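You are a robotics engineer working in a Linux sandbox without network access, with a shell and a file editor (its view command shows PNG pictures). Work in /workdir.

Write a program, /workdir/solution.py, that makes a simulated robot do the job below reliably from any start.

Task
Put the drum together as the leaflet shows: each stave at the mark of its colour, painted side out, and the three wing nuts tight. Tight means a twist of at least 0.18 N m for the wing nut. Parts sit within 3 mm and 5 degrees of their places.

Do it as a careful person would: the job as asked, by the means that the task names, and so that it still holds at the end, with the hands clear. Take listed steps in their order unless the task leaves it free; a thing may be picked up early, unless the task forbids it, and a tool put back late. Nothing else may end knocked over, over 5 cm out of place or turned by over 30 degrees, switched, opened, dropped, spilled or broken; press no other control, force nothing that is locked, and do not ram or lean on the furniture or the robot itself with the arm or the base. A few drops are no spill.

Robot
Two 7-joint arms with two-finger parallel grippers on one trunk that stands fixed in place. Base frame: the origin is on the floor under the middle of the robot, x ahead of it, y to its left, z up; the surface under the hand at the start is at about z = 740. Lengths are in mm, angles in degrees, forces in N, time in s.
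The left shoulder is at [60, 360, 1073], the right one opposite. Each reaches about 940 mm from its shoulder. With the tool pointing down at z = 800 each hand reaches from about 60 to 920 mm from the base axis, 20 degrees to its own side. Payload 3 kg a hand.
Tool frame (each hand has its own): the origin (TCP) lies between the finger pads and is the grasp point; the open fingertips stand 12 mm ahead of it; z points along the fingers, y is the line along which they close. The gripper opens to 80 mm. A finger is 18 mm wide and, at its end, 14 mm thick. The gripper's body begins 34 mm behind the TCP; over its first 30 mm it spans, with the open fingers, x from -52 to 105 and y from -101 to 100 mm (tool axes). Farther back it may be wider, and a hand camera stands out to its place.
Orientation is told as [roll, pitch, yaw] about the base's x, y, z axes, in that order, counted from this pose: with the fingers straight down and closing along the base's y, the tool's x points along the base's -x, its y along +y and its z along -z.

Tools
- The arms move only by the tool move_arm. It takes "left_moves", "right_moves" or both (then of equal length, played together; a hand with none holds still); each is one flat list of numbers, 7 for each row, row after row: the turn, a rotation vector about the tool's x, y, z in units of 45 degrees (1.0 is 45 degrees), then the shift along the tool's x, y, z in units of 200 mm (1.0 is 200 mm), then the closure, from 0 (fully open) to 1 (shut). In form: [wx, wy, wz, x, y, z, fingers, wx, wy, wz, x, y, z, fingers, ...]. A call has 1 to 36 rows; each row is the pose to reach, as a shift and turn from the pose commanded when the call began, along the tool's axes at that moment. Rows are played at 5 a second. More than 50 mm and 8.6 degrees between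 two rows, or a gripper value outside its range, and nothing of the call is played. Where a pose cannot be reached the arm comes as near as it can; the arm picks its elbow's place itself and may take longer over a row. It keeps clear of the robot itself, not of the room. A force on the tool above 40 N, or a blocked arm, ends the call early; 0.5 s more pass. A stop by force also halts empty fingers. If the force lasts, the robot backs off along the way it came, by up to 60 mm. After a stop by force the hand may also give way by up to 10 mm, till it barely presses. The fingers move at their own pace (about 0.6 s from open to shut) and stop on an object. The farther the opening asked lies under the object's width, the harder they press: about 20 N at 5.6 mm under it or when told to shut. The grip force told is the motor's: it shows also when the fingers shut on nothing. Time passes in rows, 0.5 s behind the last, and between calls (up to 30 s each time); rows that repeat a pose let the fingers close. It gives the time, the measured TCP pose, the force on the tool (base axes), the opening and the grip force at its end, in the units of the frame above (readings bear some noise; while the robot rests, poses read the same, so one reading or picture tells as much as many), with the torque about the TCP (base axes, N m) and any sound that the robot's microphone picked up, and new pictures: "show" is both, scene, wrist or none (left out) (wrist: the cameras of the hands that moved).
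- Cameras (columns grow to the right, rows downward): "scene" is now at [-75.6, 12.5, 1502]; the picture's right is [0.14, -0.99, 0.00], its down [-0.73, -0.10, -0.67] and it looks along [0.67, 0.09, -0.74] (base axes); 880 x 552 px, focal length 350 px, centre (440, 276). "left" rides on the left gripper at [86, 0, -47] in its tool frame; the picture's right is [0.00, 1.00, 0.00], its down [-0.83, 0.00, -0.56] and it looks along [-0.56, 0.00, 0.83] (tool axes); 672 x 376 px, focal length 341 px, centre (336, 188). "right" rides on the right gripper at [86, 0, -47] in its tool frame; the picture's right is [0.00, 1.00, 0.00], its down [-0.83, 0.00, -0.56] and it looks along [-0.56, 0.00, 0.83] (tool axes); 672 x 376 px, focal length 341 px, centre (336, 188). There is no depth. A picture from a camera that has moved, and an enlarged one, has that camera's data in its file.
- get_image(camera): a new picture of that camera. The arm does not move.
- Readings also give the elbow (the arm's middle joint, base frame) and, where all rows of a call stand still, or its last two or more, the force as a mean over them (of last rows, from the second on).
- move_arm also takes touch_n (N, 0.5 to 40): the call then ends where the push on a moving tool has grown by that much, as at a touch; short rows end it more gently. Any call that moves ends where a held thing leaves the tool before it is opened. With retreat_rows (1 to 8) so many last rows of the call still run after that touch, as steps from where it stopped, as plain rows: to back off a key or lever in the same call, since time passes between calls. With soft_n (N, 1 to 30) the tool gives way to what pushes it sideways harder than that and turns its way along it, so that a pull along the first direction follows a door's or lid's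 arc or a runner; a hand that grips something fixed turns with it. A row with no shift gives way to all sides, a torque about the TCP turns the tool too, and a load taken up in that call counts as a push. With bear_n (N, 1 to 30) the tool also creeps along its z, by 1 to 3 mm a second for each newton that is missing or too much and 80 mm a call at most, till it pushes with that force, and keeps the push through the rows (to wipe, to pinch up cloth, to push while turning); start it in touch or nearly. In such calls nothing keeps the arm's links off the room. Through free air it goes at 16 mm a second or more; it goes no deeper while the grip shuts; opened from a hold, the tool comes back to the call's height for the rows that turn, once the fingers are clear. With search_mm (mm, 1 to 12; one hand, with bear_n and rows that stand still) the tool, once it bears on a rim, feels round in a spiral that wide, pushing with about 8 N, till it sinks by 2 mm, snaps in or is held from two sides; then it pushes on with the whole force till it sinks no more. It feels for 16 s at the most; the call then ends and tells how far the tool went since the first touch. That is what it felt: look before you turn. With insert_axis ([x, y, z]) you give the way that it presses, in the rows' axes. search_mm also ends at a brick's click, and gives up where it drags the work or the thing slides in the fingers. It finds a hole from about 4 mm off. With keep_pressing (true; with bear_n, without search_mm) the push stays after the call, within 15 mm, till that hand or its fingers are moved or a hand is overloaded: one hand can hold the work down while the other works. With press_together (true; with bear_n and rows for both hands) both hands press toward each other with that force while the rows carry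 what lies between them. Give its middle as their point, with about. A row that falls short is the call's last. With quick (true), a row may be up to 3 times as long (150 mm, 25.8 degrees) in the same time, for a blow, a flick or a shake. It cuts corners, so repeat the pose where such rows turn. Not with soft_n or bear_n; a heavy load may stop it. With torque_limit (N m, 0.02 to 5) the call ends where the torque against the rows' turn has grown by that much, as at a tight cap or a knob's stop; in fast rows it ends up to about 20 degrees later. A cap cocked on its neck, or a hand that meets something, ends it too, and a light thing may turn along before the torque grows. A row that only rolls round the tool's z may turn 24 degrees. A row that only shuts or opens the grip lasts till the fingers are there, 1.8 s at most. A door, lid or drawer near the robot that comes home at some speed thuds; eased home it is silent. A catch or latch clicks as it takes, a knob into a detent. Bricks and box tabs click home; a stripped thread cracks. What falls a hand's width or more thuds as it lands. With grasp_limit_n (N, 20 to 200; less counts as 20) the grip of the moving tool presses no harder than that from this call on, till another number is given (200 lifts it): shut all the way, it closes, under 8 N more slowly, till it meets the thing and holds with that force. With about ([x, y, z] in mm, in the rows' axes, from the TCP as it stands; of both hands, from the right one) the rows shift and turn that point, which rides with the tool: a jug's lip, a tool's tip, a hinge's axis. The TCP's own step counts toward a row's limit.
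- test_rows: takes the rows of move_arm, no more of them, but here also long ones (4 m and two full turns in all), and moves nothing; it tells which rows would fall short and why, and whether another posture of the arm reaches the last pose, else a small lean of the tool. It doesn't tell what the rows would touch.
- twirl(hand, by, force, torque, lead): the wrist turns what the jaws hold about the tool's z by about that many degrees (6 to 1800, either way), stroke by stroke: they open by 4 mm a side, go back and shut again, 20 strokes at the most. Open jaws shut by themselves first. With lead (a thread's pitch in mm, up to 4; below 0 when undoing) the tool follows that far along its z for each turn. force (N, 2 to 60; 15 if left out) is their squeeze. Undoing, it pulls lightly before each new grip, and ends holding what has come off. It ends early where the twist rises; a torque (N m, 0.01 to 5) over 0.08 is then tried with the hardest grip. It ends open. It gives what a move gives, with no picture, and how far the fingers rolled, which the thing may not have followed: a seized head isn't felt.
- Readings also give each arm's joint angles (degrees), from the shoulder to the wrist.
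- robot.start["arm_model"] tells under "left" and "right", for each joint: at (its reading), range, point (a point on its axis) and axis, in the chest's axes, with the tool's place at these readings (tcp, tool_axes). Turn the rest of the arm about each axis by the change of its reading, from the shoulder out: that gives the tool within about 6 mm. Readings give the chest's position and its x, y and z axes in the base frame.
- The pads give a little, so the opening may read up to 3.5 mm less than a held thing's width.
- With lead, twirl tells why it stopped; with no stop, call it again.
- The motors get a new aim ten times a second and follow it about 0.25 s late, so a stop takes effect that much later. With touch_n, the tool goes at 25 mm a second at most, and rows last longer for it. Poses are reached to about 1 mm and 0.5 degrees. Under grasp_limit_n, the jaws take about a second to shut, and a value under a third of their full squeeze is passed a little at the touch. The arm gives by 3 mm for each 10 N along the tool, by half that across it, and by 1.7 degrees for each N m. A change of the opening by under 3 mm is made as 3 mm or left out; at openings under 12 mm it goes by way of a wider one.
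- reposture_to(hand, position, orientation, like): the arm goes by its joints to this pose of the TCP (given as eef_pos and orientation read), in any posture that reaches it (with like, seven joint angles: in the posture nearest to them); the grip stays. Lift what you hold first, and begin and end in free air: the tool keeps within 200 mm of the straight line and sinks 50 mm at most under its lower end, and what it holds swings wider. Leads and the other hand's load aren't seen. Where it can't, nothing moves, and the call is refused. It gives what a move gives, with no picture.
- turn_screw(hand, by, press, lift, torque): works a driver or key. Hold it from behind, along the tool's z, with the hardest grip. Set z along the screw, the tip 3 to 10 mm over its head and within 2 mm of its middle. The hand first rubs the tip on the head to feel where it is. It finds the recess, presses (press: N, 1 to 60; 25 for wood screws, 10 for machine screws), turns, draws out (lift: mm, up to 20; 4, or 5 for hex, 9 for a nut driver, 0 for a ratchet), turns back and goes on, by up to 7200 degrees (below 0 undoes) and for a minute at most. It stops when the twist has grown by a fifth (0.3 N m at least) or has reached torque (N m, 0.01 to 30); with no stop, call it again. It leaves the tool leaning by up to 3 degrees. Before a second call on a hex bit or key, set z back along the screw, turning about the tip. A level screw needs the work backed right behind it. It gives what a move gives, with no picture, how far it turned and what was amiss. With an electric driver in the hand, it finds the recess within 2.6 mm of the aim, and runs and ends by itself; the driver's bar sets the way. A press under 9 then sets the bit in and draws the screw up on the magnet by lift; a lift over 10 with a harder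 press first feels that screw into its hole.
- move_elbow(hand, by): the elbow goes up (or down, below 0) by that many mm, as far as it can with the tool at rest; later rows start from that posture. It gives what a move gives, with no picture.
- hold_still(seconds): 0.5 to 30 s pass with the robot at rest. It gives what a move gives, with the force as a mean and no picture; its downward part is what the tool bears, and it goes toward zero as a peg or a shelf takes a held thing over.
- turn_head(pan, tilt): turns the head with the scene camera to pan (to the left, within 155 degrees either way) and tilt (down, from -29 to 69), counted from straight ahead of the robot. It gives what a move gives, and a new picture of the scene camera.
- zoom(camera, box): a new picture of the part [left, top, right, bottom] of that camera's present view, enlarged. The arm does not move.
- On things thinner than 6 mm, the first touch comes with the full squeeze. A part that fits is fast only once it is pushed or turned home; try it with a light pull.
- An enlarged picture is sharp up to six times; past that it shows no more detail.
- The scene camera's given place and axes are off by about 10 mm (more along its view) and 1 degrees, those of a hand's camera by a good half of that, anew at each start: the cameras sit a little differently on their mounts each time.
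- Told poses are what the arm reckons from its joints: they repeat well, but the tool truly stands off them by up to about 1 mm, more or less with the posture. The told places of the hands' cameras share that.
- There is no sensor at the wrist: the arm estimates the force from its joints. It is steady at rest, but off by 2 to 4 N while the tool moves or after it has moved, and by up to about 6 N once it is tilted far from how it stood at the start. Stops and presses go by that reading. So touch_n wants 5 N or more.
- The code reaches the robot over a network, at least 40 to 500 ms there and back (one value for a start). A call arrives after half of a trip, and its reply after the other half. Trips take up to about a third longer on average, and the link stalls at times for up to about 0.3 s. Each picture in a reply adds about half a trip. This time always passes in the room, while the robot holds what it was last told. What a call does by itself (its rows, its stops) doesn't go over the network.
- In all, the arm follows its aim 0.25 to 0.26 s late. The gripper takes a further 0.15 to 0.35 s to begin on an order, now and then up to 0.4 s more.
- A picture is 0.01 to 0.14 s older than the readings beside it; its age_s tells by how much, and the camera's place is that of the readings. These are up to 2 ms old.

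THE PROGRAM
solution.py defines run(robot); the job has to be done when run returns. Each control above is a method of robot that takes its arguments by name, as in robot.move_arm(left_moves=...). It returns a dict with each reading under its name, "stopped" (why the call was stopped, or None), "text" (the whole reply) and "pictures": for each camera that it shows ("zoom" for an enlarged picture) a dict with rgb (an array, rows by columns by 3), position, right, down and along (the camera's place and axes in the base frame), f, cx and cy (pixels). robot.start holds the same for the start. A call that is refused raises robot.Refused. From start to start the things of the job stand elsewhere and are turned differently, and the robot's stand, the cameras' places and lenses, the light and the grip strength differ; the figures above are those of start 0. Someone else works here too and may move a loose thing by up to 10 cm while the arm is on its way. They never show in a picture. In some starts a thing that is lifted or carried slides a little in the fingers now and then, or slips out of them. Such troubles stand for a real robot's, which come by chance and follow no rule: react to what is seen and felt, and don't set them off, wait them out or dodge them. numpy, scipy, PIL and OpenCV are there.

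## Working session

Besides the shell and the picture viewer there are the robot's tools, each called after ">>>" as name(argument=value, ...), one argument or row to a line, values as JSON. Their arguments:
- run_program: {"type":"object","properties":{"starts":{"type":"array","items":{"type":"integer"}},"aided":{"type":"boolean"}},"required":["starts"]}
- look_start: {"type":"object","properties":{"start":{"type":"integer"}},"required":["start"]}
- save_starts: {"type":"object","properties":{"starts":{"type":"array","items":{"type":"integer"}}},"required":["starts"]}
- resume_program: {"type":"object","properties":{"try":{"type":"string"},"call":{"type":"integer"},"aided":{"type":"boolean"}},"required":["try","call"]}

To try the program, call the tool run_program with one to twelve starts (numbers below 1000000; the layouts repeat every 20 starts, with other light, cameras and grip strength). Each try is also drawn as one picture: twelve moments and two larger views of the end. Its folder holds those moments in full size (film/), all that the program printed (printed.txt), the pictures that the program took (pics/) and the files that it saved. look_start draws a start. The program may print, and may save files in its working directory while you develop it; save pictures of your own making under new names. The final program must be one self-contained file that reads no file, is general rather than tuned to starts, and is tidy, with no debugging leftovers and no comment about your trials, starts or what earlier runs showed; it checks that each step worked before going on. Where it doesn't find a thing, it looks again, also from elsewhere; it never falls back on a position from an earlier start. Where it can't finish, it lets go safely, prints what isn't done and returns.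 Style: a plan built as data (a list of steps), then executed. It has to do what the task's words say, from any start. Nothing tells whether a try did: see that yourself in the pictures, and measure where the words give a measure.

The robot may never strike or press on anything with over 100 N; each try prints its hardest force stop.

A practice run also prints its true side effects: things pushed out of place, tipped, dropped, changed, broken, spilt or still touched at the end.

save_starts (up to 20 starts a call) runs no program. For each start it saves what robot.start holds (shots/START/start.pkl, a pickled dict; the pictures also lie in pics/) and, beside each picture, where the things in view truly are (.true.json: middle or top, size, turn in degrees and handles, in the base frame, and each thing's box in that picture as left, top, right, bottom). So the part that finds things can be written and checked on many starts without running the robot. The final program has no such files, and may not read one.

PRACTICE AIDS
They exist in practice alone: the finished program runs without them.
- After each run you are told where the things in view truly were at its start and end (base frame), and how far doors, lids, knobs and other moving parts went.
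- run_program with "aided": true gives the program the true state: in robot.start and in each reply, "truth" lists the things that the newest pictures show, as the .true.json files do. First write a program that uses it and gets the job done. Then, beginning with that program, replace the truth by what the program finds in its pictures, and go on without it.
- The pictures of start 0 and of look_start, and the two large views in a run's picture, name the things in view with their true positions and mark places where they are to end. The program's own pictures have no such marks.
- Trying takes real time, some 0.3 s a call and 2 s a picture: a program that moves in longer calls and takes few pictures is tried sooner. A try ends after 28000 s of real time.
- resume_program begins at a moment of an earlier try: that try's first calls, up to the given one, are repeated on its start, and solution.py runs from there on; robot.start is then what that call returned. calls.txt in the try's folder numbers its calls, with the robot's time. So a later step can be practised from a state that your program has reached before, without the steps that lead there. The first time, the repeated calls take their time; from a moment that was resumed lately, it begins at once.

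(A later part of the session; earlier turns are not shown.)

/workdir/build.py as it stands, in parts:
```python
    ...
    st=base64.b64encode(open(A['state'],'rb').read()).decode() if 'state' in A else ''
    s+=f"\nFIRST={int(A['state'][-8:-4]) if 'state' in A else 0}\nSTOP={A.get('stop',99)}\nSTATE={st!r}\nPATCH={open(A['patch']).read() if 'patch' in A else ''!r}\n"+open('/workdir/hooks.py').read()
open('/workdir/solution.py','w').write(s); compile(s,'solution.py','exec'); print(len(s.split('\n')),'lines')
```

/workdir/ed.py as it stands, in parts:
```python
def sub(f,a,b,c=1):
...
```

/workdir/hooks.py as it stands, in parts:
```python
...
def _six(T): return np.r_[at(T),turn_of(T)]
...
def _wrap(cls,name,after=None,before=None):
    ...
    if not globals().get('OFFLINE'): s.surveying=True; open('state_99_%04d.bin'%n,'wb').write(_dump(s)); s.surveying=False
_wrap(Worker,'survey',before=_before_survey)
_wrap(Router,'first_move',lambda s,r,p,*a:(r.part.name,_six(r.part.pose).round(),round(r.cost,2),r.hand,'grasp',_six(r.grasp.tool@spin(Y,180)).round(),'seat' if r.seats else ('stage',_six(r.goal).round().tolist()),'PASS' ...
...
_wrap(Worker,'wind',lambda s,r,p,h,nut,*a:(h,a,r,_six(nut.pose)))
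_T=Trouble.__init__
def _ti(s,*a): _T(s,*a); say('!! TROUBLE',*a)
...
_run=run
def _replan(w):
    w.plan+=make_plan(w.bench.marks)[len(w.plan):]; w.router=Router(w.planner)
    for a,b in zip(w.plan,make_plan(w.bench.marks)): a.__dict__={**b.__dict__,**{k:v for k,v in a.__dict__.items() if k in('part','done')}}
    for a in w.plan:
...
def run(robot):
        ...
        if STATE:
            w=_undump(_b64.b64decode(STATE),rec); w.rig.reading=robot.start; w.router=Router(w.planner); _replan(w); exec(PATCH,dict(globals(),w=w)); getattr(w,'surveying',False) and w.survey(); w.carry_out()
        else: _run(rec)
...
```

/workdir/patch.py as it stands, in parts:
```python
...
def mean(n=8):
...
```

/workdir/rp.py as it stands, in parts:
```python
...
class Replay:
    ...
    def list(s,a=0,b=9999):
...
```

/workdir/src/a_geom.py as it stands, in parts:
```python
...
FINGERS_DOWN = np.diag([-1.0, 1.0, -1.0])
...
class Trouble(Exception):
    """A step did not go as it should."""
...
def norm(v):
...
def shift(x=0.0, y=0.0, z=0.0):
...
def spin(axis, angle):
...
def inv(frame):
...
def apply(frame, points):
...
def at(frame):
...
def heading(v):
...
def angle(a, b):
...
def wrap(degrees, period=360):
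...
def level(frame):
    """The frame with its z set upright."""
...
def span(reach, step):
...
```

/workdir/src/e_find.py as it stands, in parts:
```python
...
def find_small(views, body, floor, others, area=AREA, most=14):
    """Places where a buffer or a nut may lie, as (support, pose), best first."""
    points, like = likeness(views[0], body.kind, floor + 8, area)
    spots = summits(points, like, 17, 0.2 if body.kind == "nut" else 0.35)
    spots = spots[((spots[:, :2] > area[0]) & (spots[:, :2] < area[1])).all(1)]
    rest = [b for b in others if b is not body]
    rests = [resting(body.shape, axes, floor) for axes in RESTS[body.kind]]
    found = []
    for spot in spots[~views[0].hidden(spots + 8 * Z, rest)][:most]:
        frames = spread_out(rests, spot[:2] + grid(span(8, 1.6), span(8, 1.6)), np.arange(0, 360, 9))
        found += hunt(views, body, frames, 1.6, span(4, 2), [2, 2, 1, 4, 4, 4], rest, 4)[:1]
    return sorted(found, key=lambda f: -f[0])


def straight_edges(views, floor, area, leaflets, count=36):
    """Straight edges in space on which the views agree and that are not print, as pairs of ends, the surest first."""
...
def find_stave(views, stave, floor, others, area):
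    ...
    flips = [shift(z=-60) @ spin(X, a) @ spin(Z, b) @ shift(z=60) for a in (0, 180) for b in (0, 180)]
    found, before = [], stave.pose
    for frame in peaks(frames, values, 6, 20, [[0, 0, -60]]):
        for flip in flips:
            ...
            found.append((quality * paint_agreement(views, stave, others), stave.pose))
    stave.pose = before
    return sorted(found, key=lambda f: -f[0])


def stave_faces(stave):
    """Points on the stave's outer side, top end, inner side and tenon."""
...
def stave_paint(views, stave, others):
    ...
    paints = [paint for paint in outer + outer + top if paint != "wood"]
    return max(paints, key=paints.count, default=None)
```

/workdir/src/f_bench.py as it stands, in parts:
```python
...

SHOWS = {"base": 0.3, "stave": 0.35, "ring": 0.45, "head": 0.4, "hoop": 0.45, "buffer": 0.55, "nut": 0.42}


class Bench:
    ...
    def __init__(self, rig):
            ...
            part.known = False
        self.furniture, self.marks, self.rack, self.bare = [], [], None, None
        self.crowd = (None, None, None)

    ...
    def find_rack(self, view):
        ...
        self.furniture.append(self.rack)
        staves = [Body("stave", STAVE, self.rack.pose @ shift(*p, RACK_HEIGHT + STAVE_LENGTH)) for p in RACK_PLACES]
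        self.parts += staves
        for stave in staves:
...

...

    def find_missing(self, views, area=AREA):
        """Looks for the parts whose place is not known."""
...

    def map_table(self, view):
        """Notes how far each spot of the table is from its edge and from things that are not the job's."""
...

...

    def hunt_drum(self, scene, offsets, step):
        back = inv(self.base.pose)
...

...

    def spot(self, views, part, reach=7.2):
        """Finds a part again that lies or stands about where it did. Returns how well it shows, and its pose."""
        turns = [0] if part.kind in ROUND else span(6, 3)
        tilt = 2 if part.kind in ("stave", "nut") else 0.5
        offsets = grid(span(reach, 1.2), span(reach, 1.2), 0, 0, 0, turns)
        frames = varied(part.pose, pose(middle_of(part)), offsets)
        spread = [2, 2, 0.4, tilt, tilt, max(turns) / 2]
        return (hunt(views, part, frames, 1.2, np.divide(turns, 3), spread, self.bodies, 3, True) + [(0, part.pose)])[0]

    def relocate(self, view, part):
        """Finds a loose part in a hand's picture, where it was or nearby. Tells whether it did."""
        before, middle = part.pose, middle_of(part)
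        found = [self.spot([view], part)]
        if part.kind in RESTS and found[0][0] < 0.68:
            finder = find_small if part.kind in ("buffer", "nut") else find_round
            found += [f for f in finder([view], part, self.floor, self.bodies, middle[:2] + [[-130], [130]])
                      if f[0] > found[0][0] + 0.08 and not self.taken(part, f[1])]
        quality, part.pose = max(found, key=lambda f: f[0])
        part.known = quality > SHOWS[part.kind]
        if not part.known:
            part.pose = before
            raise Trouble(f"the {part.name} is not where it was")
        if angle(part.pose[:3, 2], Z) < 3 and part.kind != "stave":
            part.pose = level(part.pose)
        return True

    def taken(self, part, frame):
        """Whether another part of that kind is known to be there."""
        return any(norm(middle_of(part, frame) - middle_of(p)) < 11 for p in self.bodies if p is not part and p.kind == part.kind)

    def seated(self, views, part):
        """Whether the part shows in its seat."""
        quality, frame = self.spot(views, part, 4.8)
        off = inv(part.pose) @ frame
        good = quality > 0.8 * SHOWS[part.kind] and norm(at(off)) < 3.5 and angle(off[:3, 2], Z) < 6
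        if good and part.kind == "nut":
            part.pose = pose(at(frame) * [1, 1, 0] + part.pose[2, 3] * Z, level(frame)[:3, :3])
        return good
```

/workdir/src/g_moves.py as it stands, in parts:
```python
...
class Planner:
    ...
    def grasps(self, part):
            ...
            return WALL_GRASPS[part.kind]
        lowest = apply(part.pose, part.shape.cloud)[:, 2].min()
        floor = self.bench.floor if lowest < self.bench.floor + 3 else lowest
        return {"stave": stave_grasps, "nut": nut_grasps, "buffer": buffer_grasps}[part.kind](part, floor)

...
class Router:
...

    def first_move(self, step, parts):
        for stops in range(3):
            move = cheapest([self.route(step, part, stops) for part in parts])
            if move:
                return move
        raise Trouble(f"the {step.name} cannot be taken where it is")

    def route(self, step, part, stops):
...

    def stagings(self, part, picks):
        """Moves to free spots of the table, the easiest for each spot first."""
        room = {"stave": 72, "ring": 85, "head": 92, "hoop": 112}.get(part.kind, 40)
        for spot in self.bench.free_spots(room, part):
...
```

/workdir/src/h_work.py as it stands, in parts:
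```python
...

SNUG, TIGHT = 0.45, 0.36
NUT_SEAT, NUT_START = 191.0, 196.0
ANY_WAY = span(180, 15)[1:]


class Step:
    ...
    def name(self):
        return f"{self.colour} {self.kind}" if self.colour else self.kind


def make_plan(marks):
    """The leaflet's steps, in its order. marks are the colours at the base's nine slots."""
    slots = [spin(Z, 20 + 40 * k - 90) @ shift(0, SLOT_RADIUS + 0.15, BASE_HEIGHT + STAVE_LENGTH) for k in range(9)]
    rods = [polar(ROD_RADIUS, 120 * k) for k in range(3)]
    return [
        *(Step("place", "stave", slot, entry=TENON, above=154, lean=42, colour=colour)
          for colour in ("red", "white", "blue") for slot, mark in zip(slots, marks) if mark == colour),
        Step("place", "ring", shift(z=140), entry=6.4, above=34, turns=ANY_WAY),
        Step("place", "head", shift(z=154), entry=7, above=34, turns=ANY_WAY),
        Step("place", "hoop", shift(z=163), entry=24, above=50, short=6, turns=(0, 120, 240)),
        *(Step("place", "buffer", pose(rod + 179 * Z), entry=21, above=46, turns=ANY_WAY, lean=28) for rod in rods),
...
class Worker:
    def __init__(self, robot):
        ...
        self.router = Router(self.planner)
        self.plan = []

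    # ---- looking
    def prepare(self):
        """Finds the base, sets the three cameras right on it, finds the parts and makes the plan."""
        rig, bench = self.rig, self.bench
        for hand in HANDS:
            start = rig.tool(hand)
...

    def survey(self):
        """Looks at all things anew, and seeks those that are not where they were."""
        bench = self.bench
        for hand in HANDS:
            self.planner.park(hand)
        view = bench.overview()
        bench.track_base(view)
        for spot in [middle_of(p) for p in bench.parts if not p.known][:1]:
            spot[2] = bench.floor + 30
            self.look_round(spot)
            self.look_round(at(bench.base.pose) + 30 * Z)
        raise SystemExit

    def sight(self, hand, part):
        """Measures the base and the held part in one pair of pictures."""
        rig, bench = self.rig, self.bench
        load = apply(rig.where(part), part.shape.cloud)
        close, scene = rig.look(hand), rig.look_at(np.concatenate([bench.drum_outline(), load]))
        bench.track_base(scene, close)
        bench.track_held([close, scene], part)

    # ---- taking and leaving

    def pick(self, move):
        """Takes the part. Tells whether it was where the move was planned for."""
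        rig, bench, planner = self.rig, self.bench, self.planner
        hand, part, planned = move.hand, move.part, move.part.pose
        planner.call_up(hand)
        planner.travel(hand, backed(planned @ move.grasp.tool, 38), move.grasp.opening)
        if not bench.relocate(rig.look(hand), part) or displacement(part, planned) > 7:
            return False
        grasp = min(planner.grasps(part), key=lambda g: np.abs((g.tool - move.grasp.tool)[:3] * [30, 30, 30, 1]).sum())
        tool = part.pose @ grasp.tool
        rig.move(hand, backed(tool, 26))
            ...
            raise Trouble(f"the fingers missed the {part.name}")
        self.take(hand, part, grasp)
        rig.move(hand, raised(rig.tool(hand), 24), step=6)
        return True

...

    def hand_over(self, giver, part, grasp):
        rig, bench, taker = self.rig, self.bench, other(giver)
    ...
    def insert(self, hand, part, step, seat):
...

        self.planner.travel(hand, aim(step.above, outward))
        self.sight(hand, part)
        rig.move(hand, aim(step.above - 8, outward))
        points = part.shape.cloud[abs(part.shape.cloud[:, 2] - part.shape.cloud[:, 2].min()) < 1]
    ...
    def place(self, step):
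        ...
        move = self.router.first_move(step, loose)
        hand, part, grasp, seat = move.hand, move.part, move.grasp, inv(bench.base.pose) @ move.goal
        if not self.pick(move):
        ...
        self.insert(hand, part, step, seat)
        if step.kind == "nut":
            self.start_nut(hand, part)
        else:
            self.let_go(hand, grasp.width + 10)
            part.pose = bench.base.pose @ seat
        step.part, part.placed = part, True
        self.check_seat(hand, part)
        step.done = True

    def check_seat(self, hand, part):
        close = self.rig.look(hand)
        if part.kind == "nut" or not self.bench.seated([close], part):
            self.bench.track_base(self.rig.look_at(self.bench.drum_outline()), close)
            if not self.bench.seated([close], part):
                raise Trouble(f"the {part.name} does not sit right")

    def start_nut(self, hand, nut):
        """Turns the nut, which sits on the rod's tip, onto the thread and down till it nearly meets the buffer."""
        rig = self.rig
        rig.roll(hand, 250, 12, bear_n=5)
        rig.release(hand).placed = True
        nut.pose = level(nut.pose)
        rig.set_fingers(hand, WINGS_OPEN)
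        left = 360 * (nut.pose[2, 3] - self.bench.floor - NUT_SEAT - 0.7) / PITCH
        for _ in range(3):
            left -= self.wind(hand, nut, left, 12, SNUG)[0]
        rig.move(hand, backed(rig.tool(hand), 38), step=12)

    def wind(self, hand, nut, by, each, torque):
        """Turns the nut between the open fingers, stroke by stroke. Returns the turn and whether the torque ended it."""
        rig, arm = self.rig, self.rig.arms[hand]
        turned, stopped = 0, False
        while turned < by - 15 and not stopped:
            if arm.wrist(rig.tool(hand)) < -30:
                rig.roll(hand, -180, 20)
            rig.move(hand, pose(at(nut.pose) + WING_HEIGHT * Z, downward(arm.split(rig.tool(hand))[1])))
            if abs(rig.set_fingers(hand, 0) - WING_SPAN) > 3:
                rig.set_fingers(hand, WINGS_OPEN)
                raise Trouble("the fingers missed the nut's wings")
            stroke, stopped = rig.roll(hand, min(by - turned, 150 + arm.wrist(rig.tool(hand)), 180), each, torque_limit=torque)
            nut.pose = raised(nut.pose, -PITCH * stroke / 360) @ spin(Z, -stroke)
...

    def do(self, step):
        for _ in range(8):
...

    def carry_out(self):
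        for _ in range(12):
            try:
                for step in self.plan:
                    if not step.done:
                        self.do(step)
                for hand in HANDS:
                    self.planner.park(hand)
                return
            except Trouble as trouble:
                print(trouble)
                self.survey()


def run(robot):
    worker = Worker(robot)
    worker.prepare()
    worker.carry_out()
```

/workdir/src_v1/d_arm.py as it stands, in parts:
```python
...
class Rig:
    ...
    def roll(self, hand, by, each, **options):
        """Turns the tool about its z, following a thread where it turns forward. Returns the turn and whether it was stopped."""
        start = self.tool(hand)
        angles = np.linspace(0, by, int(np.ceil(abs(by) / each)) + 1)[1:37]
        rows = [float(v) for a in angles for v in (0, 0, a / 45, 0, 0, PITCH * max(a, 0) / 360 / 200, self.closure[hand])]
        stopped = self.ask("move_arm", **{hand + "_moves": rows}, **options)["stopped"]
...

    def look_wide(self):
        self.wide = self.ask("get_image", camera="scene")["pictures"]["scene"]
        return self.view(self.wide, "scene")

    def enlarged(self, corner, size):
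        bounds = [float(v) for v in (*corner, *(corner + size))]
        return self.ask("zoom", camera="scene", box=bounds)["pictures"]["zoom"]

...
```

```bash
cd /workdir && cp -r src src_bak1 && cat > e1.py <<'EOF'
from ed import sub
import re
# ---- arm
sub('d_','''        """Turns the tool about its z, following a thread where it turns forward. Returns the turn and whether it was stopped."""''',
'''        """Turns the tool about its z. Returns how far it turned and whether it was stopped."""''')
sub('d_','(0, 0, a / 45, 0, 0, PITCH * max(a, 0) / 360 / 200, self.closure[hand])','(0, 0, a / 45, 0, 0, 0, self.closure[hand])')
sub('d_','''    def look_wide(self):
        self.wide = self.ask("get_image", camera="scene")["pictures"]["scene"]
        return self.view(self.wide, "scene")
''','''    def look_wide(self):
        self.wide = self.ask("get_image", camera="scene")["pictures"]["scene"]
        return self.view(self.wide, "scene")

    def turn_head(self, pan, tilt):
        self.ask("turn_head", pan=float(pan), tilt=float(tilt))
''')
# ---- finders
sub('e_','''    points, like = likeness(views[0], body.kind, floor + 8, area)
    spots = summits(points, like, 17, 0.2 if body.kind == "nut" else 0.35)
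    spots = spots[((spots[:, :2] > area[0]) & (spots[:, :2] < area[1])).all(1)]
    rest = [b for b in others if b is not body]
    rests = [resting(body.shape, axes, floor) for axes in RESTS[body.kind]]
    found = []
    for spot in spots[~views[0].hidden(spots + 8 * Z, rest)][:most]:
        frames''','''    rest, spots = [b for b in others if b is not body], []
    for view in views:
        points, like = likeness(view, body.kind, floor + 8, area)
        seen = summits(points, like, 17, 0.2 if body.kind == "nut" else 0.35)
        seen = seen[((seen[:, :2] > area[0]) & (seen[:, :2] < area[1])).all(1) & ~view.hidden(seen + 8 * Z, rest)]
        spots += [spot for spot in seen[:most // len(views)] if all(norm(spot - s) > 6 for s in spots)]
    rests = [resting(body.shape, axes, floor) for axes in RESTS[body.kind]]
    found = []
    for spot in spots:
        frames''')
sub('e_','''    found, before = [], stave.pose
    for frame in peaks(frames, values, 6, 20''','''    found, stave = [], Body("stave", STAVE, stave.pose)
    for frame in peaks(frames, values, 6, 20''')
sub('e_','''    stave.pose = before
    return sorted(found, key=lambda f: -f[0])


def stave_faces''','''    return sorted(found, key=lambda f: -f[0])


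def stave_faces''')
sub('e_','''    return max(paints, key=paints.count, default=None)
''','''    return max(paints, key=paints.count, default=None)


FINDERS = {"ring": find_round, "hoop": find_round, "head": find_round, "stave": find_stave, "buffer": find_small, "nut": find_small}

''')
# ---- bench
sub('f_','''        self.furniture, self.marks, self.rack, self.bare = [], [], None, None
''','''        self.furniture, self.marks, self.rack, self.bare, self.ghosts = [], [], None, None, []
''')
s=open('src/f_bench.py').read()
a=s.index('    def find_missing'); b=s.index('    def map_table')
s=s[:a]+'''    def missing(self, kind=None):
        return [p for p in self.parts if not p.known and kind in (None, p.kind)]

    def credible(self, part, quality, frame):
        """Whether a sighting counts. It has to be clearer where a hand has looked in vain."""
        doubt = 0.1 * sum(norm(middle_of(part, frame) - ghost) < 15 for ghost in self.ghosts)
        return quality - doubt > SHOWS[part.kind] and not self.taken(part, frame)

    def find_missing(self, views, area=AREA):
        """Looks for the parts whose place is not known, among the edges that nothing known accounts for."""
        for kind, finder in FINDERS.items():
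            for floor, region in self.levels(kind, area):
                count = len(self.missing(kind))
                if not count:
                    break
                for view in views:
                    view.discount(self.bodies if kind == "stave" else [], self.bodies)
                for quality, frame in finder(views, self.missing(kind)[0], floor, self.bodies, region):
                    if self.missing(kind) and self.credible(self.missing(kind)[0], quality, frame):
                        self.identify(views, kind, frame)
        for view in views:
            view.discount([], [])

    def levels(self, kind, area):
        """The heights on which such a part may lie, each with its area."""
        yield self.floor, area
        if kind in ("buffer", "nut") and any(p.placed for p in self.parts):
            yield self.floor + MEMBRANE, at(self.base.pose)[:2] + [[-75], [75]]
            yield self.floor + RACK_HEIGHT, at(self.rack.pose)[:2] + [[-120], [120]]

    def identify(self, views, kind, frame):
        """Settles which of the missing parts it is that has been found."""
        paint = stave_paint(views, Body(kind, STAVE, frame), self.bodies) if kind == "stave" else None
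        part = max(self.missing(kind), key=lambda p: p.colour == paint)
        part.pose, part.known = frame, True

    def review(self, views, parts):
        """Checks that these parts are where they were last, as far as the views show those places."""
        for part in parts:
            if sum(len(view.showing(part, self.bodies)) for view in views) > 60:
                quality, frame = self.spot(views, part)
                if not (part.placed and displacement(part, frame) < 3.5):
                    part.pose = frame if quality > SHOWS[part.kind] else part.pose
                part.known = self.credible(part, quality, frame)

'''+s[b:]
open('src/f_bench.py','w').write(s)
sub('f_','''    def hunt_drum(self''','''    def rack_slots(self):
        return self.rack.pose @ pose(np.column_stack([RACK_PLACES, np.full(9, RACK_HEIGHT + STAVE_LENGTH)]))

    def in_rack(self, part):
        return part.kind == "stave" and part.pose[2, 2] > 0.99 and \\
            np.linalg.norm(at(self.rack_slots()) - at(part.pose), axis=1).min() < 9

    def on_base(self, part):
        return np.linalg.norm((apply(part.pose, part.shape.cloud) - at(self.base.pose))[:, :2], axis=1).min() < 75

    def track_rack(self, view):
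        """Follows the rack, with the staves in it, where it has been moved."""
        before = self.rack.pose
        staves = [b for b in self.bodies if self.in_rack(b)]
        others = [b for b in self.bodies if b is not self.rack and b not in staves]
        probe = Body("rack", sum((STAVE.moved(inv(before) @ s.pose) for s in staves), RACK), before)
        frames = varied(before, before, grid(span(120, 4), span(120, 4), 0, 0, 0, span(32, 4)))
        for quality, frame in hunt([view], probe, frames, 4, span(3, 1), FLAT, others, 4, True)[:1]:
            if quality > support([view], probe, others) + 0.1:
                for body in staves + [self.rack]:
                    body.pose = frame @ inv(before) @ body.pose

    def hunt_drum(self''')
sub('f_','''        staves = [Body("stave", STAVE, self.rack.pose @ shift(*p, RACK_HEIGHT + STAVE_LENGTH)) for p in RACK_PLACES]
''','''        staves = [Body("stave", STAVE, slot) for slot in self.rack_slots()]
''')
s=open('src/f_bench.py').read()
a=s.index('    def spot(self'); b=s.index('    def seated')
s=s[:a]+'''    def spot(self, views, part, reach=7.2):
        """Finds a part again that lies or stands about where it did. Returns how well it shows, and its pose."""
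        turns = [0] if part.kind in ROUND else span(21 if part.kind == "nut" else 6, 3)
        tilt = 2 if part.kind in ("stave", "nut") else 0.5
        offsets = grid(span(reach, 1.2), span(reach, 1.2), 0, 0, 0, turns)
        frames = varied(part.pose, pose(middle_of(part)), offsets)
        spread = [2, 2, 0.4, tilt, tilt, min(max(turns), 3)]
        found = hunt(views, part, frames, 1.2, np.unique(np.clip(turns, -2, 2)), spread, self.bodies, 3, True)
        quality, frame = (found + [(0, part.pose)])[0]
        if part.kind == "stave":
            outer, top = paints_seen(views, Body("stave", STAVE, frame), [b for b in self.bodies if b is not part])[:2]
            if outer + top and part.colour not in outer + top:
                return 0, part.pose
        return quality, frame

    def relocate(self, view, part):
        """Finds a loose part in a hand's picture, where it was or nearby."""
        middle = middle_of(part)
        found = [self.spot([view], part)]
        if part.kind in RESTS and found[0][0] < 0.68:
            nearby = FINDERS[part.kind]([view], part, self.level_under(part), self.bodies, middle[:2] + [[-130], [130]])
            found += [f for f in nearby if f[0] > found[0][0] + 0.08 and not self.taken(part, f[1])]
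        quality, frame = max(found, key=lambda f: f[0])
        if quality < SHOWS[part.kind]:
            part.known = False
            self.ghosts.append(middle)
            raise Trouble(f"the {part.name} is not where it was")
        part.pose = level(frame) if angle(frame[:3, 2], Z) < 3 and part.kind != "stave" else frame

    def level_under(self, part):
        lowest = apply(part.pose, part.shape.cloud)[:, 2].min()
        return self.floor if lowest < self.floor + 3 else lowest

    def taken(self, part, frame):
        """Whether another part of that kind is known to be there."""
        return any(norm(middle_of(part, frame) - middle_of(p)) < 11 for p in self.bodies if p is not part and p.kind == part.kind)

'''+s[b:]
s=s.replace('''"buffer": 0.55, "nut": 0.42}
''','''"buffer": 0.55, "nut": 0.42}
MEMBRANE = 162.7
''')
open('src/f_bench.py','w').write(s)
# ---- moves
sub('g_','''        lowest = apply(part.pose, part.shape.cloud)[:, 2].min()
        floor = self.bench.floor if lowest < self.bench.floor + 3 else lowest
        return {"stave": stave_grasps, "nut": nut_grasps, "buffer": buffer_grasps}[part.kind](part, floor)''',
'''        return {"stave": stave_grasps, "nut": nut_grasps, "buffer": buffer_grasps}[part.kind](part, self.bench.level_under(part))''')
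sub('g_','''    def first_move(self, step, parts):
        for stops in range(3):
            move = cheapest([self.route(step, part, stops) for part in parts])
            if move:
                return move
        raise Trouble(f"the {step.name} cannot be taken where it is")
''','''    def first_move(self, step):
        """The next move for the step. What lies on the base is cleared first, and a stray stave is used first."""
        loose = [p for p in self.bench.parts if p.known and not p.placed]
        wanted = [p for p in loose if p.name == step.name]
        strays = sorted((p for p in wanted if not self.bench.in_rack(p)), key=self.bench.on_base, reverse=True)
        for part in loose:
            if part not in strays[:1] and self.bench.on_base(part):
                for move in self.stagings(part, self.planner.picks(part)):
                    return move
        for parts, stops in itertools.product((strays, [p for p in wanted if p not in strays]), range(3)):
            move = cheapest([self.route(step, part, stops) for part in parts])
            if move:
                return move
        raise Trouble(f"the {step.name} cannot be taken where it is" if wanted else f"the {step.name} is not to be found")
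''')
sub('g_','''    def stagings(self, part, picks):
        """Moves to free spots of the table, the easiest for each spot first."""
''','''    def racking(self, part, hand, grasp):
        """The easiest move that stands a stave in a free slot of the rack, or None."""
        goals = [slot @ spin(Z, turned) for slot in self.bench.rack_slots() for turned in (0, 180)
                 if part.kind == "stave" and not self.bench.taken(part, slot)]
        return cheapest(Move(self.planner.strain(hand, raised(goal @ grasp.tool, 1), grasp.opening, part, 140),
                             part, hand, grasp, goal, False) for goal in goals)

    def stagings(self, part, picks):
        """Moves to the rack or to free spots of the table, the easiest for each spot first."""
        if not self.bench.in_rack(part):
            yield from filter(None, (self.racking(part, hand, grasp) for _, hand, grasp in picks[:3]))
''')
# ---- work
s=open('src/h_work.py').read()
s=s.replace('''SNUG, TIGHT = 0.45, 0.36
NUT_SEAT, NUT_START = 191.0, 196.0
''','''SNUG, TIGHT = 0.45, 0.36
NUT_SEAT, NUT_START = 191.0, 196.0
SPANNER_HEIGHT, SPANNER_GAP, SPANNER_PLAY = 24.0, 22.0, 43.0
''')
s=s.replace('''        return f"{self.colour} {self.kind}" if self.colour else self.kind

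''','''        return f"{self.colour} {self.kind}" if self.colour else self.kind

    def fits(self, part, base):
        """Whether the part is in this step's seat. A nut may be anywhere on its thread."""
        local = inv(base.pose @ self.seat) @ part.pose
        off = middle_of(part, local) - part.shape.cloud.mean(0)
        if self.kind == "nut":
            off[2] -= np.clip(off[2], NUT_SEAT - NUT_START, 0)
        upright = abs(local[2, 2]) if self.kind == "buffer" else local[2, 2]
        turned = min(abs(wrap(heading(local[:, 0]) - a)) for a in self.turns)
        return part.name == self.name and norm(off) < 3.5 and upright > 0.995 and turned < 8

''')
a=s.index('    def survey(self'); b=s.index('    def sight(self')
s=s[:a]+'''    def survey(self):
        """Looks at all things anew, seeks those that are not where they were, and notes which steps still hold."""
        bench = self.bench
        self.clear_hands()
        overview = bench.overview()
        bench.track_base(overview)
        bench.track_rack(overview)
        kinds = list(dict.fromkeys(step.kind for step in self.plan))
        current = next(k for k, kind in enumerate(kinds) if not all(s.done for s in self.plan if s.kind == kind))
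        covered = kinds[:max(current - 1, 0)]
        likely = [middle_of(p)[:2] for p in bench.missing() if norm(middle_of(p)[:2]) > 200][:1] + [at(bench.base.pose)[:2]]
        for k, spot in enumerate(likely + list(grid([480, 720], [-280, 20, 320]))):
            if k >= len(likely) and not bench.missing():
                break
            views = [overview] + self.look_round(np.r_[spot, bench.floor + 40])
            bench.review(views, [p for p in bench.parts if p.kind not in covered or not p.placed])
            bench.find_missing(views, spot + [[-230], [230]])
            if k == len(likely) - 1:
                bench.find_missing([overview])
        for step in self.plan:
            if step.action == "place":
                step.part = next((p for p in bench.bodies if step.fits(p, bench.base)), None)
                step.done = step.part is not None
        for part in bench.parts:
            part.placed = any(step.part is part for step in self.plan)

'''+s[b:]
s=s.replace('''        if not bench.relocate(rig.look(hand), part) or displacement(part, planned) > 7:
            return False
''','''        bench.relocate(rig.look(hand), part)
        if displacement(part, planned) > 7:
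            return False
''')
s=s.replace('''        self.take(hand, part, grasp)
        rig.move(hand, raised(rig.tool(hand), 24), step=6)
''','''        self.origin = part.pose
        self.take(hand, part, grasp)
        rig.move(hand, raised(rig.tool(hand), 24), step=6)
''')
s=s.replace('''        self.plan = []
''','''        self.plan, self.origin = [], None
''')
s=s.replace('''    def hand_over(self''','''    def clear_hands(self):
        """Puts back what the hands hold, and parks them."""
        for hand, part in self.rig.held.items():
            if part:
                grasp = Grasp(inv(part.pose), min(self.rig.opening(hand) + 14, 80), self.rig.opening(hand))
                move = self.router.racking(part, hand, grasp)
                self.put_down(hand, part, move.goal if move else self.origin, grasp.opening)
        for hand in sorted(HANDS, key=lambda h: -self.rig.tool(h)[2, 3]):
            self.planner.park(hand)

    def hand_over(self''')
s=s.replace('''        self.planner.travel(hand, aim(step.above, outward))
        self.sight(hand, part)
''','''        for _ in range(3):
            self.planner.travel(hand, aim(step.above, outward))
            self.sight(hand, part)
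            if norm((at(aim(step.above, outward)) - at(rig.tool(hand)))[:2]) < 12:
                break
''')
a=s.index('        rig, bench = self.rig, self.bench\n        loose = [p for p in bench.parts if p.name == step.name'); b=s.index('        hand, part, grasp, seat = move.hand')
s=s[:a]+'''        bench, move = self.bench, self.router.first_move(step)
'''+s[b:]
a=s.index('        if step.kind == "nut":\n            self.start_nut'); b=s.index('    def do(self')
s=s[:a]+'''        if step.kind == "nut":
            self.start_nut(hand, part)
        else:
            self.let_go(hand, grasp.width + 10)
            part.pose = bench.base.pose @ seat
        step.part, step.done, part.placed = part, True, True
        if step.kind == "nut":
            self.wind(hand, part, self.slack(part), 20, SNUG)
        self.check_seat(hand, part)

    def check_seat(self, hand, part):
        close = self.rig.look(hand)
        if part.kind == "nut" or not self.bench.seated([close], part):
            self.bench.track_base(self.rig.look_at(self.bench.drum_outline()), close)
            if not self.bench.seated([close], part):
                raise Trouble(f"the {part.name} does not sit right")

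    # ---- the nuts

    def start_nut(self, hand, nut):
        """Turns the nut, which sits on the rod's tip, onto the thread and lets go."""
        self.rig.roll(hand, 250, 12, bear_n=5)
        self.rig.release(hand)
        nut.pose = level(nut.pose)
        self.rig.set_fingers(hand, WINGS_OPEN)

    def slack(self, nut):
        """How far the nut can be turned till it nearly meets the buffer."""
        return 360 * (nut.pose[2, 3] - self.bench.floor - NUT_SEAT - 0.5) / PITCH

    def wind(self, hand, nut, by, each, torque):
        """Turns the nut with the half-open fingers as a spanner, stroke by stroke, and lifts the hand off.

        Returns the turn and whether the torque ended it.
        """
        rig, arm = self.rig, self.rig.arms[hand]
        turned, stopped = 0, False
        while turned < by - 15 and not stopped:
            tools = nut.pose @ spin(Z, [90, 270]) @ pose(SPANNER_HEIGHT * Z, FINGERS_DOWN)
            tool = min(tools, key=lambda t: abs(arm.wrist(t) - 55))
            if abs(arm.wrist(tool) - arm.wrist(rig.tool(hand))) > 10:
                rig.roll(hand, arm.wrist(rig.tool(hand)) - arm.wrist(tool), 22)
            rig.move(hand, tool)
            if rig.set_fingers(hand, SPANNER_GAP) > SPANNER_GAP + 4:
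                rig.set_fingers(hand, WINGS_OPEN)
                raise Trouble("a nut's wings are not between the fingers")
            stroke, stopped = rig.roll(hand, min(by - turned + SPANNER_PLAY, 150 + arm.wrist(tool)), each, torque_limit=torque)
            stroke = max(stroke - SPANNER_PLAY, 0)
            nut.pose = raised(nut.pose, -PITCH * stroke / 360) @ spin(Z, -stroke)
            turned += stroke
            rig.set_fingers(hand, WINGS_OPEN)
        tool = min(self.over_wings(nut), key=lambda t: abs(arm.wrist(t) - arm.wrist(rig.tool(hand))) + 180 * (abs(arm.wrist(t)) > 150))
        rig.move(hand, backed(rig.tool(hand), 12), backed(tool, 38))
        return turned, stopped

    @staticmethod
    def over_wings(nut):
        """The two poses in which the open fingers stand beside the tips of the wings."""
        return level(nut.pose) @ spin(Z, [0, 180]) @ pose(SPANNER_HEIGHT * Z, FINGERS_DOWN)

    def reach_nut(self, nut):
        """Brings the open fingers of the handier hand round the wings of a nut on its rod. Returns that hand."""
        rig, planner = self.rig, self.planner
        ways = [(planner.strain(hand, tool, WINGS_OPEN, nut) + planner.parked(hand), hand, tool)
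                for hand in HANDS for tool in self.over_wings(nut)]
        _, hand, tool = min(ways, key=lambda w: w[0])
        grasp = inv(nut.pose) @ tool
        planner.call_up(hand)
        planner.travel(hand, backed(tool, 38), WINGS_OPEN)
        self.check_seat(hand, nut)
        if rig.feel_way(hand, nut.pose @ grasp, 4) > 3:
            raise Trouble("something is in the way of the fingers at a nut")
        return hand

    def tighten(self, step):
        """Goes round the nuts, half a turn at a time so that the hoop stays level, till none gives any more."""
        firm = 0
        for nut in [s.part for s in self.plan if s.kind == "nut"] * 12:
            turned, stopped = self.wind(self.reach_nut(nut), nut, max(self.slack(nut), 180), 7, TIGHT)
            firm = firm + 1 if stopped and turned < 35 else 0
            if firm == 3:
                step.done = True
                return
        raise Trouble("the nuts do not get tight")

    # ---- the whole job

'''+s[b:]
a=s.index('    def carry_out(self')
s=s[:a]+'''    def carry_out(self):
        """Works through the plan. After a trouble it looks anew, till that has been in vain too often."""
        furthest = in_vain = 0
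        for attempt in range(20):
            try:
                if attempt:
                    self.survey()
                for step in self.plan:
                    if not step.done:
                        self.do(step)
                return
            except Trouble as trouble:
                print(trouble)
            done = sum(step.done for step in self.plan)
            furthest, in_vain = max(furthest, done), 1 if done > furthest else in_vain + 1
            if in_vain > 5:
                return


def run(robot):
    worker = Worker(robot)
    worker.prepare()
    worker.carry_out()
    worker.clear_hands()
    print("not done:", [step.name for step in worker.plan if not step.done])
'''
open('src/h_work.py','w').write(s)
EOF
python e1.py && python - <<'EOF'
from ed import sub
sub('/workdir/hooks.py',"getattr(w,'surveying',False) and w.survey(); w.carry_out()","w.bench.__dict__.setdefault('ghosts',[]); w.__dict__.setdefault('origin',None); getattr(w,'surveying',False) and w.survey(); w.carry_out(); w.clear_hands(); print([s.name for s in w.plan if not s.done])")
sub('/workdir/hooks.py',"def _replan(w):\n","def _replan(w):\n    w.bench.__dict__.setdefault('ghosts',[]); w.__dict__.setdefault('origin',None)\n")
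sub('/workdir/hooks.py',"_T=Trouble.__init__","""_wrap(Bench,'track_rack',lambda s,r,p,v:(_six(s.rack.pose),_six(p)),lambda s,v:s.rack.pose)
_wrap(Bench,'review',lambda s,r,p,v,parts:([b.name for b in parts if not b.known],))
_wrap(Bench,'identify',lambda s,r,p,v,kind,f:(kind,_six(f),'z',f[:3,2],'y',f[:3,1]))
_T=Trouble.__init__""")
sub('/workdir/hooks.py',"_wrap(Worker,'survey',before=_before_survey)","_wrap(Worker,'survey',lambda s,r,p:(''.join('+' if x.done else '-' for x in s.plan),[b.name for b in s.bench.missing()]),_before_survey)")
EOF
python build.py state=runs/024_start1/state_15_0430.bin
```

```text
2127 lines
```

>>> resume_program(
  try="runs/024_start1",
  call=430,
)

```text
start 1: the program ran to its end; ended at 1398 s after 372 calls; force stops 0; side effects: none; picture: runs/032_start1/film.png
truly, at the start (base frame, mm): drum base middle [598.0, 55.0, 840.0], turned -90.0 degrees; red stave middle [635.0, 384.0, 814.0], turned -92.0 degrees; white stave middle [678.0, 305.0, 814.0], turned -92.0 degrees; blue stave middle [721.0, 225.0, 814.0], turned -92.0 degrees; red stave middle [675.0, 227.0, 814.0], turned -92.0 degrees; white stave middle [727.0, 381.0, 814.0], turned -92.0 degrees; blue stave middle [632.0, 306.0, 814.0], turned -92.0 degrees; red stave middle [724.0, 303.0, 814.0], turned -92.0 degrees; white stave middle [629.0, 228.0, 814.0], turned -92.0 degrees; blue stave middle [681.0, 383.0, 814.0], turned -92.0 degrees; bearing ring middle [477.0, -169.0, 750.0], turned 93.0 degrees; drum head middle [675.0, -150.0, 751.0], turned -90.0 degrees; tension hoop middle [483.0, 324.0, 748.0], turned -90.0 degrees; buffer middle [482.0, -291.0, 746.0], turned -161.0 degrees; buffer middle [401.0, -306.0, 746.0], turned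 -173.0 degrees; buffer middle [523.0, -333.0, 746.0], turned 19.0 degrees
truly, at the end (base frame, mm): drum base middle [597.0, 57.0, 840.0], turned -92.0 degrees; white stave middle [533.0, 18.0, 820.0], turned -52.0 degrees; blue stave middle [535.0, 100.0, 820.0], turned -132.0 degrees; blue stave middle [571.0, -5.0, 820.0], turned -11.0 degrees; red stave middle [519.0, 59.0, 820.0], turned -92.0 degrees; white stave middle [574.0, 122.0, 820.0], turned -172.0 degrees; bearing ring middle [583.0, 59.0, 889.0], turned 41.0 degrees; drum head middle [583.0, 59.0, 905.0], turned -98.0 degrees; tension hoop middle [577.0, 69.0, 911.0], turned 29.0 degrees; buffer middle [532.0, -27.0, 925.0], turned -148.0 degrees; buffer middle [683.0, 55.0, 925.0], turned -135.0 degrees; buffer middle [537.0, 144.0, 925.0], turned 143.0 degrees; wing nut middle [536.0, 144.0, 943.0], turned 60.0 degrees; wing nut middle [683.0, 55.0, 943.0], turned 59.0 degrees; wing nut middle [532.0, -27.0, 943.0], turned 159.0 degrees; red lunch pot middle [446.0, 670.0, 767.0], turned -90.0 degrees
[]
```

```bash
cd /workdir && python lg.py 032_start1 15 18 200 -q | cut -c1-190; python lg.py 032_start1 18 18 200 -m | grep -n "torque" | cut -c1-210
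```

```text
== step 15 nut call 430 t 667.6
first_move nut [673. -303. 740. 1. -1. 32.] 0.74 right grasp [0. 0. 19. -1. 1. 0.] seat (0.4s)
spot nut 0.81 at [672.06 -301.33 739.69] moved [-0.46 1.55 -0.23] [-0.87 0.14 0.01] (0.1s)
track_base [584.13 55.16 740. -0.03 0.02 -0.46] sup [0.66, 0.67] scene off [-1.11 0.64 0.33 0.02 0.02 0.28] (0.2s)
track_held 0.73 [0.79, 0.52] moved [0.7 0.22 -1.25 -0.11 0.3 -0.21] (0.5s)
track_base [583.99 55.03 739.96 -0.03 0.02 -0.38] sup [0.65, 0.69] scene off [-1.19 0.43 0.25 0.02 0.03 0.32] (0.2s)
track_held 0.72 [0.77, 0.52] moved [-0.29 0.25 -0.33 -0.11 0.15 -0.14] (0.5s)
wind right (1739.0463908411539, 20, 0.45) (1739.2989769374149, False) [683.15 55.2 931.54 0. 0. 5.22] (0.1s)
track_base [585.3 54.71 740.03 -0. -0. -0.66] sup [0.67, 0.0] scene off [-0.34 0.05 0.37 0.04 0.02 0.01] (0.2s)
spot nut 0.7 at [683.88 55.29 931.06] moved [-0.5 0.97 -0.59] [-0.32 -0.17 -0.28] (0.1s)
== step 16 nut call 504 t 802.2
first_move nut [601. -274. 749. -126. 2. 126.] 2.22 right grasp [-7. -0. 17. 98. 0. -151.] ('stage', [412.0, -72.0, 744.0, 11.0, 25.0, -46.0]) (6.7s)
spot nut 0.69 at [600.31 -272.57 748.42] moved [-0.4 1.26 -0.34] [-0.28 -0.08 -0.63] (0.1s)
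track_held 0.8 [0.71] moved [0.12 0.14 0.05 -0.72 0.47 -0.19] (0.2s)
first_move nut [415. -75. 740. 0. 0. -47.] 0.74 left grasp [0. 0. 19. -0. -0. -0.] seat (0.6s)
spot nut 0.79 at [413.15 -71.9 739.99] moved [-1.85 3.1 -0.05] [-0.29 -0.26 -0.07] (0.1s)
track_base [584.7 55.18 739.87 0.01 -0.01 -0.69] sup [0.68, 0.65] scene off [-1.03 0.51 0.22 0.04 0.01 -0.02] (0.2s)
track_held 0.79 [0.84, 0.62] moved [0.5 -0.53 0. -0.28 0.13 -0.51] (0.5s)
track_base [584.83 55.23 739.85 0.01 -0.01 -0.66] sup [0.68, 0.58] scene off [-0.67 0.55 0.07 0.05 0. 0.] (0.2s)
track_held 0.79 [0.85, 0.61] moved [0.07 0.11 -0.13 -0.01 -0.05 -0.09] (0.6s)
wind left (1827.4090896385405, 20, 0.45) (1827.6968922703004, False) [535.81 144.39 931.54 0. 0. 126.49] (0.1s)
track_base [585.15 56.67 740.17 0.02 -0.02 -1.02] sup [0.68, 0.7] scene off [-0.06 0.18 0.32 0.03 0. 0.18] (0.2s)
spot nut 0.76 at [537.02 143.15 931.53] moved [0.37 -2.96 -0.34] [-0.28 -0.16 1.09] (0.1s)
== step 17 nut call 593 t 981.6
first_move nut [721. -286. 749. -17. 88. 17.] 4.17 right grasp [-4. -0. 18. 0. -89. 0.] ('stage', [411.0, -83.0, 749.0, -52.0, 78.0, 52.0]) (7.1s)
spot nut 0.73 at [720.54 -284.47 748.15] moved [-0.2 1.93 -0.36] [-0.27 0.39 0.47] (0.1s)
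track_held 0.77 [0.68] moved [-0.24 0.27 0.18 0.38 0.17 -0.07] (0.2s)
first_move nut [411. -83. 749. -52. 78. 52.] 3.05 left grasp [-6. -0. 15. 116. 0. -137.] ('stage', [413.0, -79.0, 744.0, -15.0, 22.0, 66.0]) (1.4s)
spot nut 0.32 at [414.76 -86.67 748.6] moved [3.26 -3.35 -0.01] [-1.2 0.28 0.42] (0.1s)
first_move nut [415. -87. 749. -40. 89. 66.] 3.13 left grasp [-6. 2. 15. -107. 18. 125.] ('stage', [413.0, -79.0, 744.0, -12.0, 26.0, 85.0]) (1.4s)
spot nut 0.76 at [414.72 -86.45 748.45] moved [-0.05 0.3 -0.06] [0.03 -0.09 0.05] (0.1s)
track_held 0.91 [0.82] moved [-0.38 0.37 -0.16 -1.01 0.15 0.24] (0.1s)
first_move nut [415. -75. 740. -0. 0. 86.] 0.66 right grasp [-0. 0. 19. -0. -0. 0.] seat (0.4s)
spot nut 0.79 at [412.79 -79.14 739.69] moved [-2.21 -4.14 -0.35] [0.17 -0.24 -0.04] (0.1s)
track_base [585.06 57.57 739.97 -0.01 -0. -1.31] sup [0.69, 0.4] scene off [-0.11 1.03 0.07 0.02 0. -0.07] (0.2s)
track_held 0.76 [0.79, 0.55] moved [1.38 -0.34 -0.87 -0.23 0.77 -0.61] (0.5s)
track_base [584.95 57.25 740. -0.01 -0. -1.29] sup [0.69, 0.34] scene off [-0.11 0.66 0.07 0.02 -0.01 -0.04] (0.2s)
track_held 0.73 [0.81, 0.47] moved [-0.15 0.7 -0.65 0.03 0.01 -0.16] (0.6s)
wind right (1767.5159442852646, 20, 0.45) (1767.796186329106, False) [532.3 -25.76 931.54 0. 0. -24.43] (0.1s)
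track_base [584.04 56.84 739.91 -0. 0. -1.43] sup [0.72, 0.72] scene off [-0.72 0.65 -0.01 0.02 -0.02 -0.05] (0.2s)
spot nut 0.75 at [532.59 -27.21 930.93] moved [1.39 -1.15 -0.51] [-0.35 -0.04 -2.3] (0.1s)
== step 18 nuts call 698 t 1193.0
track_base [584.65 56.21 740.04 -0. 0. -1.37] sup [0.72, 0.0] scene off [-0.11 -0.01 0.15 0.01 -0.02 0.] (0.2s)
spot nut 0.7 at [682.54 55.64 930.98] moved [-0.69 0.08 -0.67] [0.02 -0.04 0.41] (0.1s)
wind right (180, 7, 0.36) (180.29974803927394, False) [682.54 55.64 931.15 0. 0. -175.93] (0.0s)
track_base [584.76 56.26 740.04 -0. 0. -1.33] sup [0.72, 0.0] scene off [-0.13 -0.02 0.18 0.01 -0.02 0.01] (0.2s)
spot nut 0.7 at [535.75 144.24 931.08] moved [-1.41 1.18 -0.64] [-0.27 0.2 1.17] (0.1s)
wind right (180, 7, 0.36) (128.39878980013194, True) [535.75 144.24 931.36 0. -0. -0.31] (0.0s)
track_base [583.6 56.75 740.06 -0.01 0. -1.5] sup [0.72, 0.6] scene off [-0.88 0.39 -0.18 0.03 -0.02 -0.07] (0.2s)
spot nut 0.75 at [531.96 -27.22 931.11] moved [-0.1 0.01 -0.49] [0.13 -0.02 0.16] (0.1s)
wind right (180, 7, 0.36) (179.7993534467653, False) [531.96 -27.22 931.1 0. -0. 153.42] (0.0s)
track_base [584.56 56.23 740.04 0. 0. -1.46] sup [0.73, 0.0] scene off [-0.07 -0.01 0.1 -0.01 -0.02 -0.01] (0.1s)
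spot nut 0.7 at [682.72 55.27 930.54] moved [0.25 -0.23 -0.61] [-0.09 -0.08 -1.7] (0.1s)
wind right (180, 7, 0.36) (18.700409099592065, True) [682.72 55.27 931.1 -0. 0. 163.57] (0.0s)
track_base [583.4 57.61 740.07 -0.02 0. -1.37] sup [0.72, 0.62] scene off [-0.82 1.17 -0.39 0.05 -0.01 0.12] (0.3s)
spot nut 0.7 at [535.97 144.23 931.04] moved [1.51 -1.45 -0.34] [0.22 0.12 -2.43] (0.1s)
wind right (180, 7, 0.36) (7.399773900277864, True) [535.97 144.23 931.36 0. 0. -10.19] (0.0s)
track_base [583.85 56.69 740.04 -0.01 -0. -1.57] sup [0.71, 0.61] scene off [-0.58 0.42 -0.1 0.01 -0.02 -0.06] (0.3s)
spot nut 0.76 at [532.17 -27.16 930.72] moved [0.07 0.07 -0.35] [0.15 -0.17 -3.66] (0.1s)
wind right (180, 7, 0.36) (47.00017453274796, True) [532.17 -27.16 930.95 -0. -0. 102.69] (0.0s)
track_base [583.61 56.89 740.13 -0. -0. -1.2] sup [0.72, 0.73] scene off [-0.8 0.56 -0.07 -0.01 -0.02 0.2] (0.3s)
spot nut 0.64 at [682.46 55.15 930.69] moved [0.72 -1.23 -0.51] [0.41 -0.17 -2.53] (0.1s)
wind right (180, 7, 0.36) (1.4001657384918076, True) [682.46 55.15 931.19 -0. -0. 159.89] (0.0s)
track_base [584.81 56.47 740.03 0. -0. -1.62] sup [0.72, 0.22] scene off [0.06 0.14 0.09 0.01 -0.02 -0.02] (0.3s)
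spot nut 0.71 at [536.16 144.47 930.85] moved [-1.59 1.23 -0.48] [0.34 -0.12 -9.4] (0.1s)
wind right (180, 7, 0.36) (8.899844590858166, True) [536.16 144.47 931.31 0. 0. -28.75] (0.0s)
track_base [582.9 57.31 739.82 -0.01 0.01 -1.32] sup [0.71, 0.7] scene off [-1.45 0.74 -0.5 0.04 -0.01 0.26] (0.3s)
spot nut 0.7 at [531.61 -26.59 930.21] moved [0.01 0.17 -0.52] [0.26 -0.3 -3.36] (0.1s)
wind right (180, 7, 0.36) (28.199732637459988, True) [531.61 -26.59 930.65 0. -0. 71.38] (0.0s)
cpu 33.61825174
9:# 706 r 24 {'torque_limit': 0.36} t 1208.6 [682.4 55.4 955.9] [0.1 0.1 -71.5] F [1.9 0.1 -0.5] M [0.11 0.18 0.05] w 22.4 0.5
14:# 711 r 15 {'torque_limit': 0.36} t 1221.3 [682.4 55.4 954.8] [0.2 -0.2 51.0] F [0.4 -0.6 0.0] M [0.13 0.06 0.01] w 22.8 0.1
25:# 721 r 32 {'torque_limit': 0.36} t 1244.0 [535.9 144.6 955.6] [0.3 0.0 46.4] F [1.4 -0.6 0.7] M [0.19 0.29 -0.15] w 20.4 2.9 ['stopped in row 26 (right hand): the torque grew by the amount asked; the
36:# 731 r 20 {'torque_limit': 0.36} t 1264.4 [532.3 -27.0 955.8] [0.0 0.0 -69.7] F [-0.5 -2.8 -0.8] M [0.15 -0.03 -0.1] w 22.4 1.2
41:# 736 r 19 {'torque_limit': 0.36} t 1276.8 [531.6 -27.2 954.5] [0.0 -0.2 20.0] F [0.9 0.9 -1.0] M [0.04 0.18 0.0] w 19.2 1.7
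52:# 746 r 24 {'torque_limit': 0.36} t 1292.0 [682.4 54.9 955.2] [0.3 0.0 30.0] F [0.8 0.1 -0.8] M [-0.02 0.11 0.14] w 20.4 4.7 ['stopped in row 10 (right hand): the torque grew by the amount asked; the 
64:# 757 r 21 {'torque_limit': 0.36} t 1312.0 [536.0 145.5 956.0] [0.1 -0.2 37.5] F [2.2 0.7 -0.6] M [0.19 -0.03 0.12] w 15.2 12.4 ['stopped in row 9 (right hand): the torque grew by the amount asked; th
76:# 768 r 19 {'torque_limit': 0.36} t 1333.0 [531.7 -26.9 954.4] [0.0 0.1 -30.0] F [-0.1 -0.3 0.6] M [0.2 0.15 -0.12] w 19.6 0.4 ['stopped in row 14 (right hand): the torque grew by the amount asked; th
87:# 778 r 21 {'torque_limit': 0.36} t 1351.6 [682.9 55.4 955.8] [0.0 -0.1 27.0] F [1.1 -1.5 -0.9] M [0.04 0.0 0.25] w 15.0 11.7 ['stopped in row 8 (right hand): the torque grew by the amount asked; the 
99:# 789 r 19 {'torque_limit': 0.36} t 1371.5 [536.3 144.4 955.0] [-0.2 0.3 18.7] F [0.2 -1.0 -0.8] M [0.25 0.09 0.05] w 20.2 4.2 ['stopped in row 10 (right hand): the torque grew by the amount asked; th
110:# 799 r 32 {'torque_limit': 0.36} t 1390.5 [531.2 -26.8 954.1] [0.0 0.0 118.0] F [1.1 -1.5 -0.4] M [0.12 0.08 0.17] w 19.8 3.5 ['stopped in row 11 (right hand): the torque grew by the amount asked; th
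```

```bash
cd /workdir && ls *.py | tr '\n' ' '; ls runs/032_start1; python - <<'EOF'
import re
s=open('/workdir/runs/030_start1/solution.py').read()
i=s.index('\nPATCH='); print(eval(s[i+7:s.index('\n',i+1)]))
EOF
tail -5 runs/032_start1/calls.txt
```

```text
ba0.py ba1.py ba2.py build.py dev.py dv.py e1.py ed.py g1.py g2.py g3.py g4.py g5.py g6.py hooks.py lg.py lib0.py lib1.py mont.py patch.py rp.py solution.py t1.py t2.py t3.py t4.py t5.py t6.py t7.py tl.py tools_show.py trk.py calls.pkl
calls.txt
film
film.png
log.txt
pics
printed.txt
solution.py
state_15_0430.bin
state_16_0504.bin
state_17_0593.bin
state_18_0698.bin
import numpy as np
rig=w.rig; h='right'; rig.closure[h]=1.0
def mean(n=8):
    M=[]
    for _ in range(n):
        rig.ask('hold_still',seconds=0.5); M.append(np.r_[rig.moment(h),rig.force(h)])
    return np.mean(M,0).round(2),np.std(M,0).round(2)[2]
say('rest',rig.reading[h+'_orientation'],mean())
for k in range(22):
    rig.roll(h,3 if k<10 else 8,1.5 if k<10 else 2)
    say('EXP',k,rig.reading[h+'_eef_pos'],rig.reading[h+'_orientation'],mean(5),rig.reading.get('sound'))
rig.set_fingers(h,54); say('open',mean())
raise SystemExit

798 1387.1 s move_arm
799 1390.5 s move_arm
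800 1391.6 s move_arm
801 1393.8 s move_arm
802 1398.4 s move_arm
```

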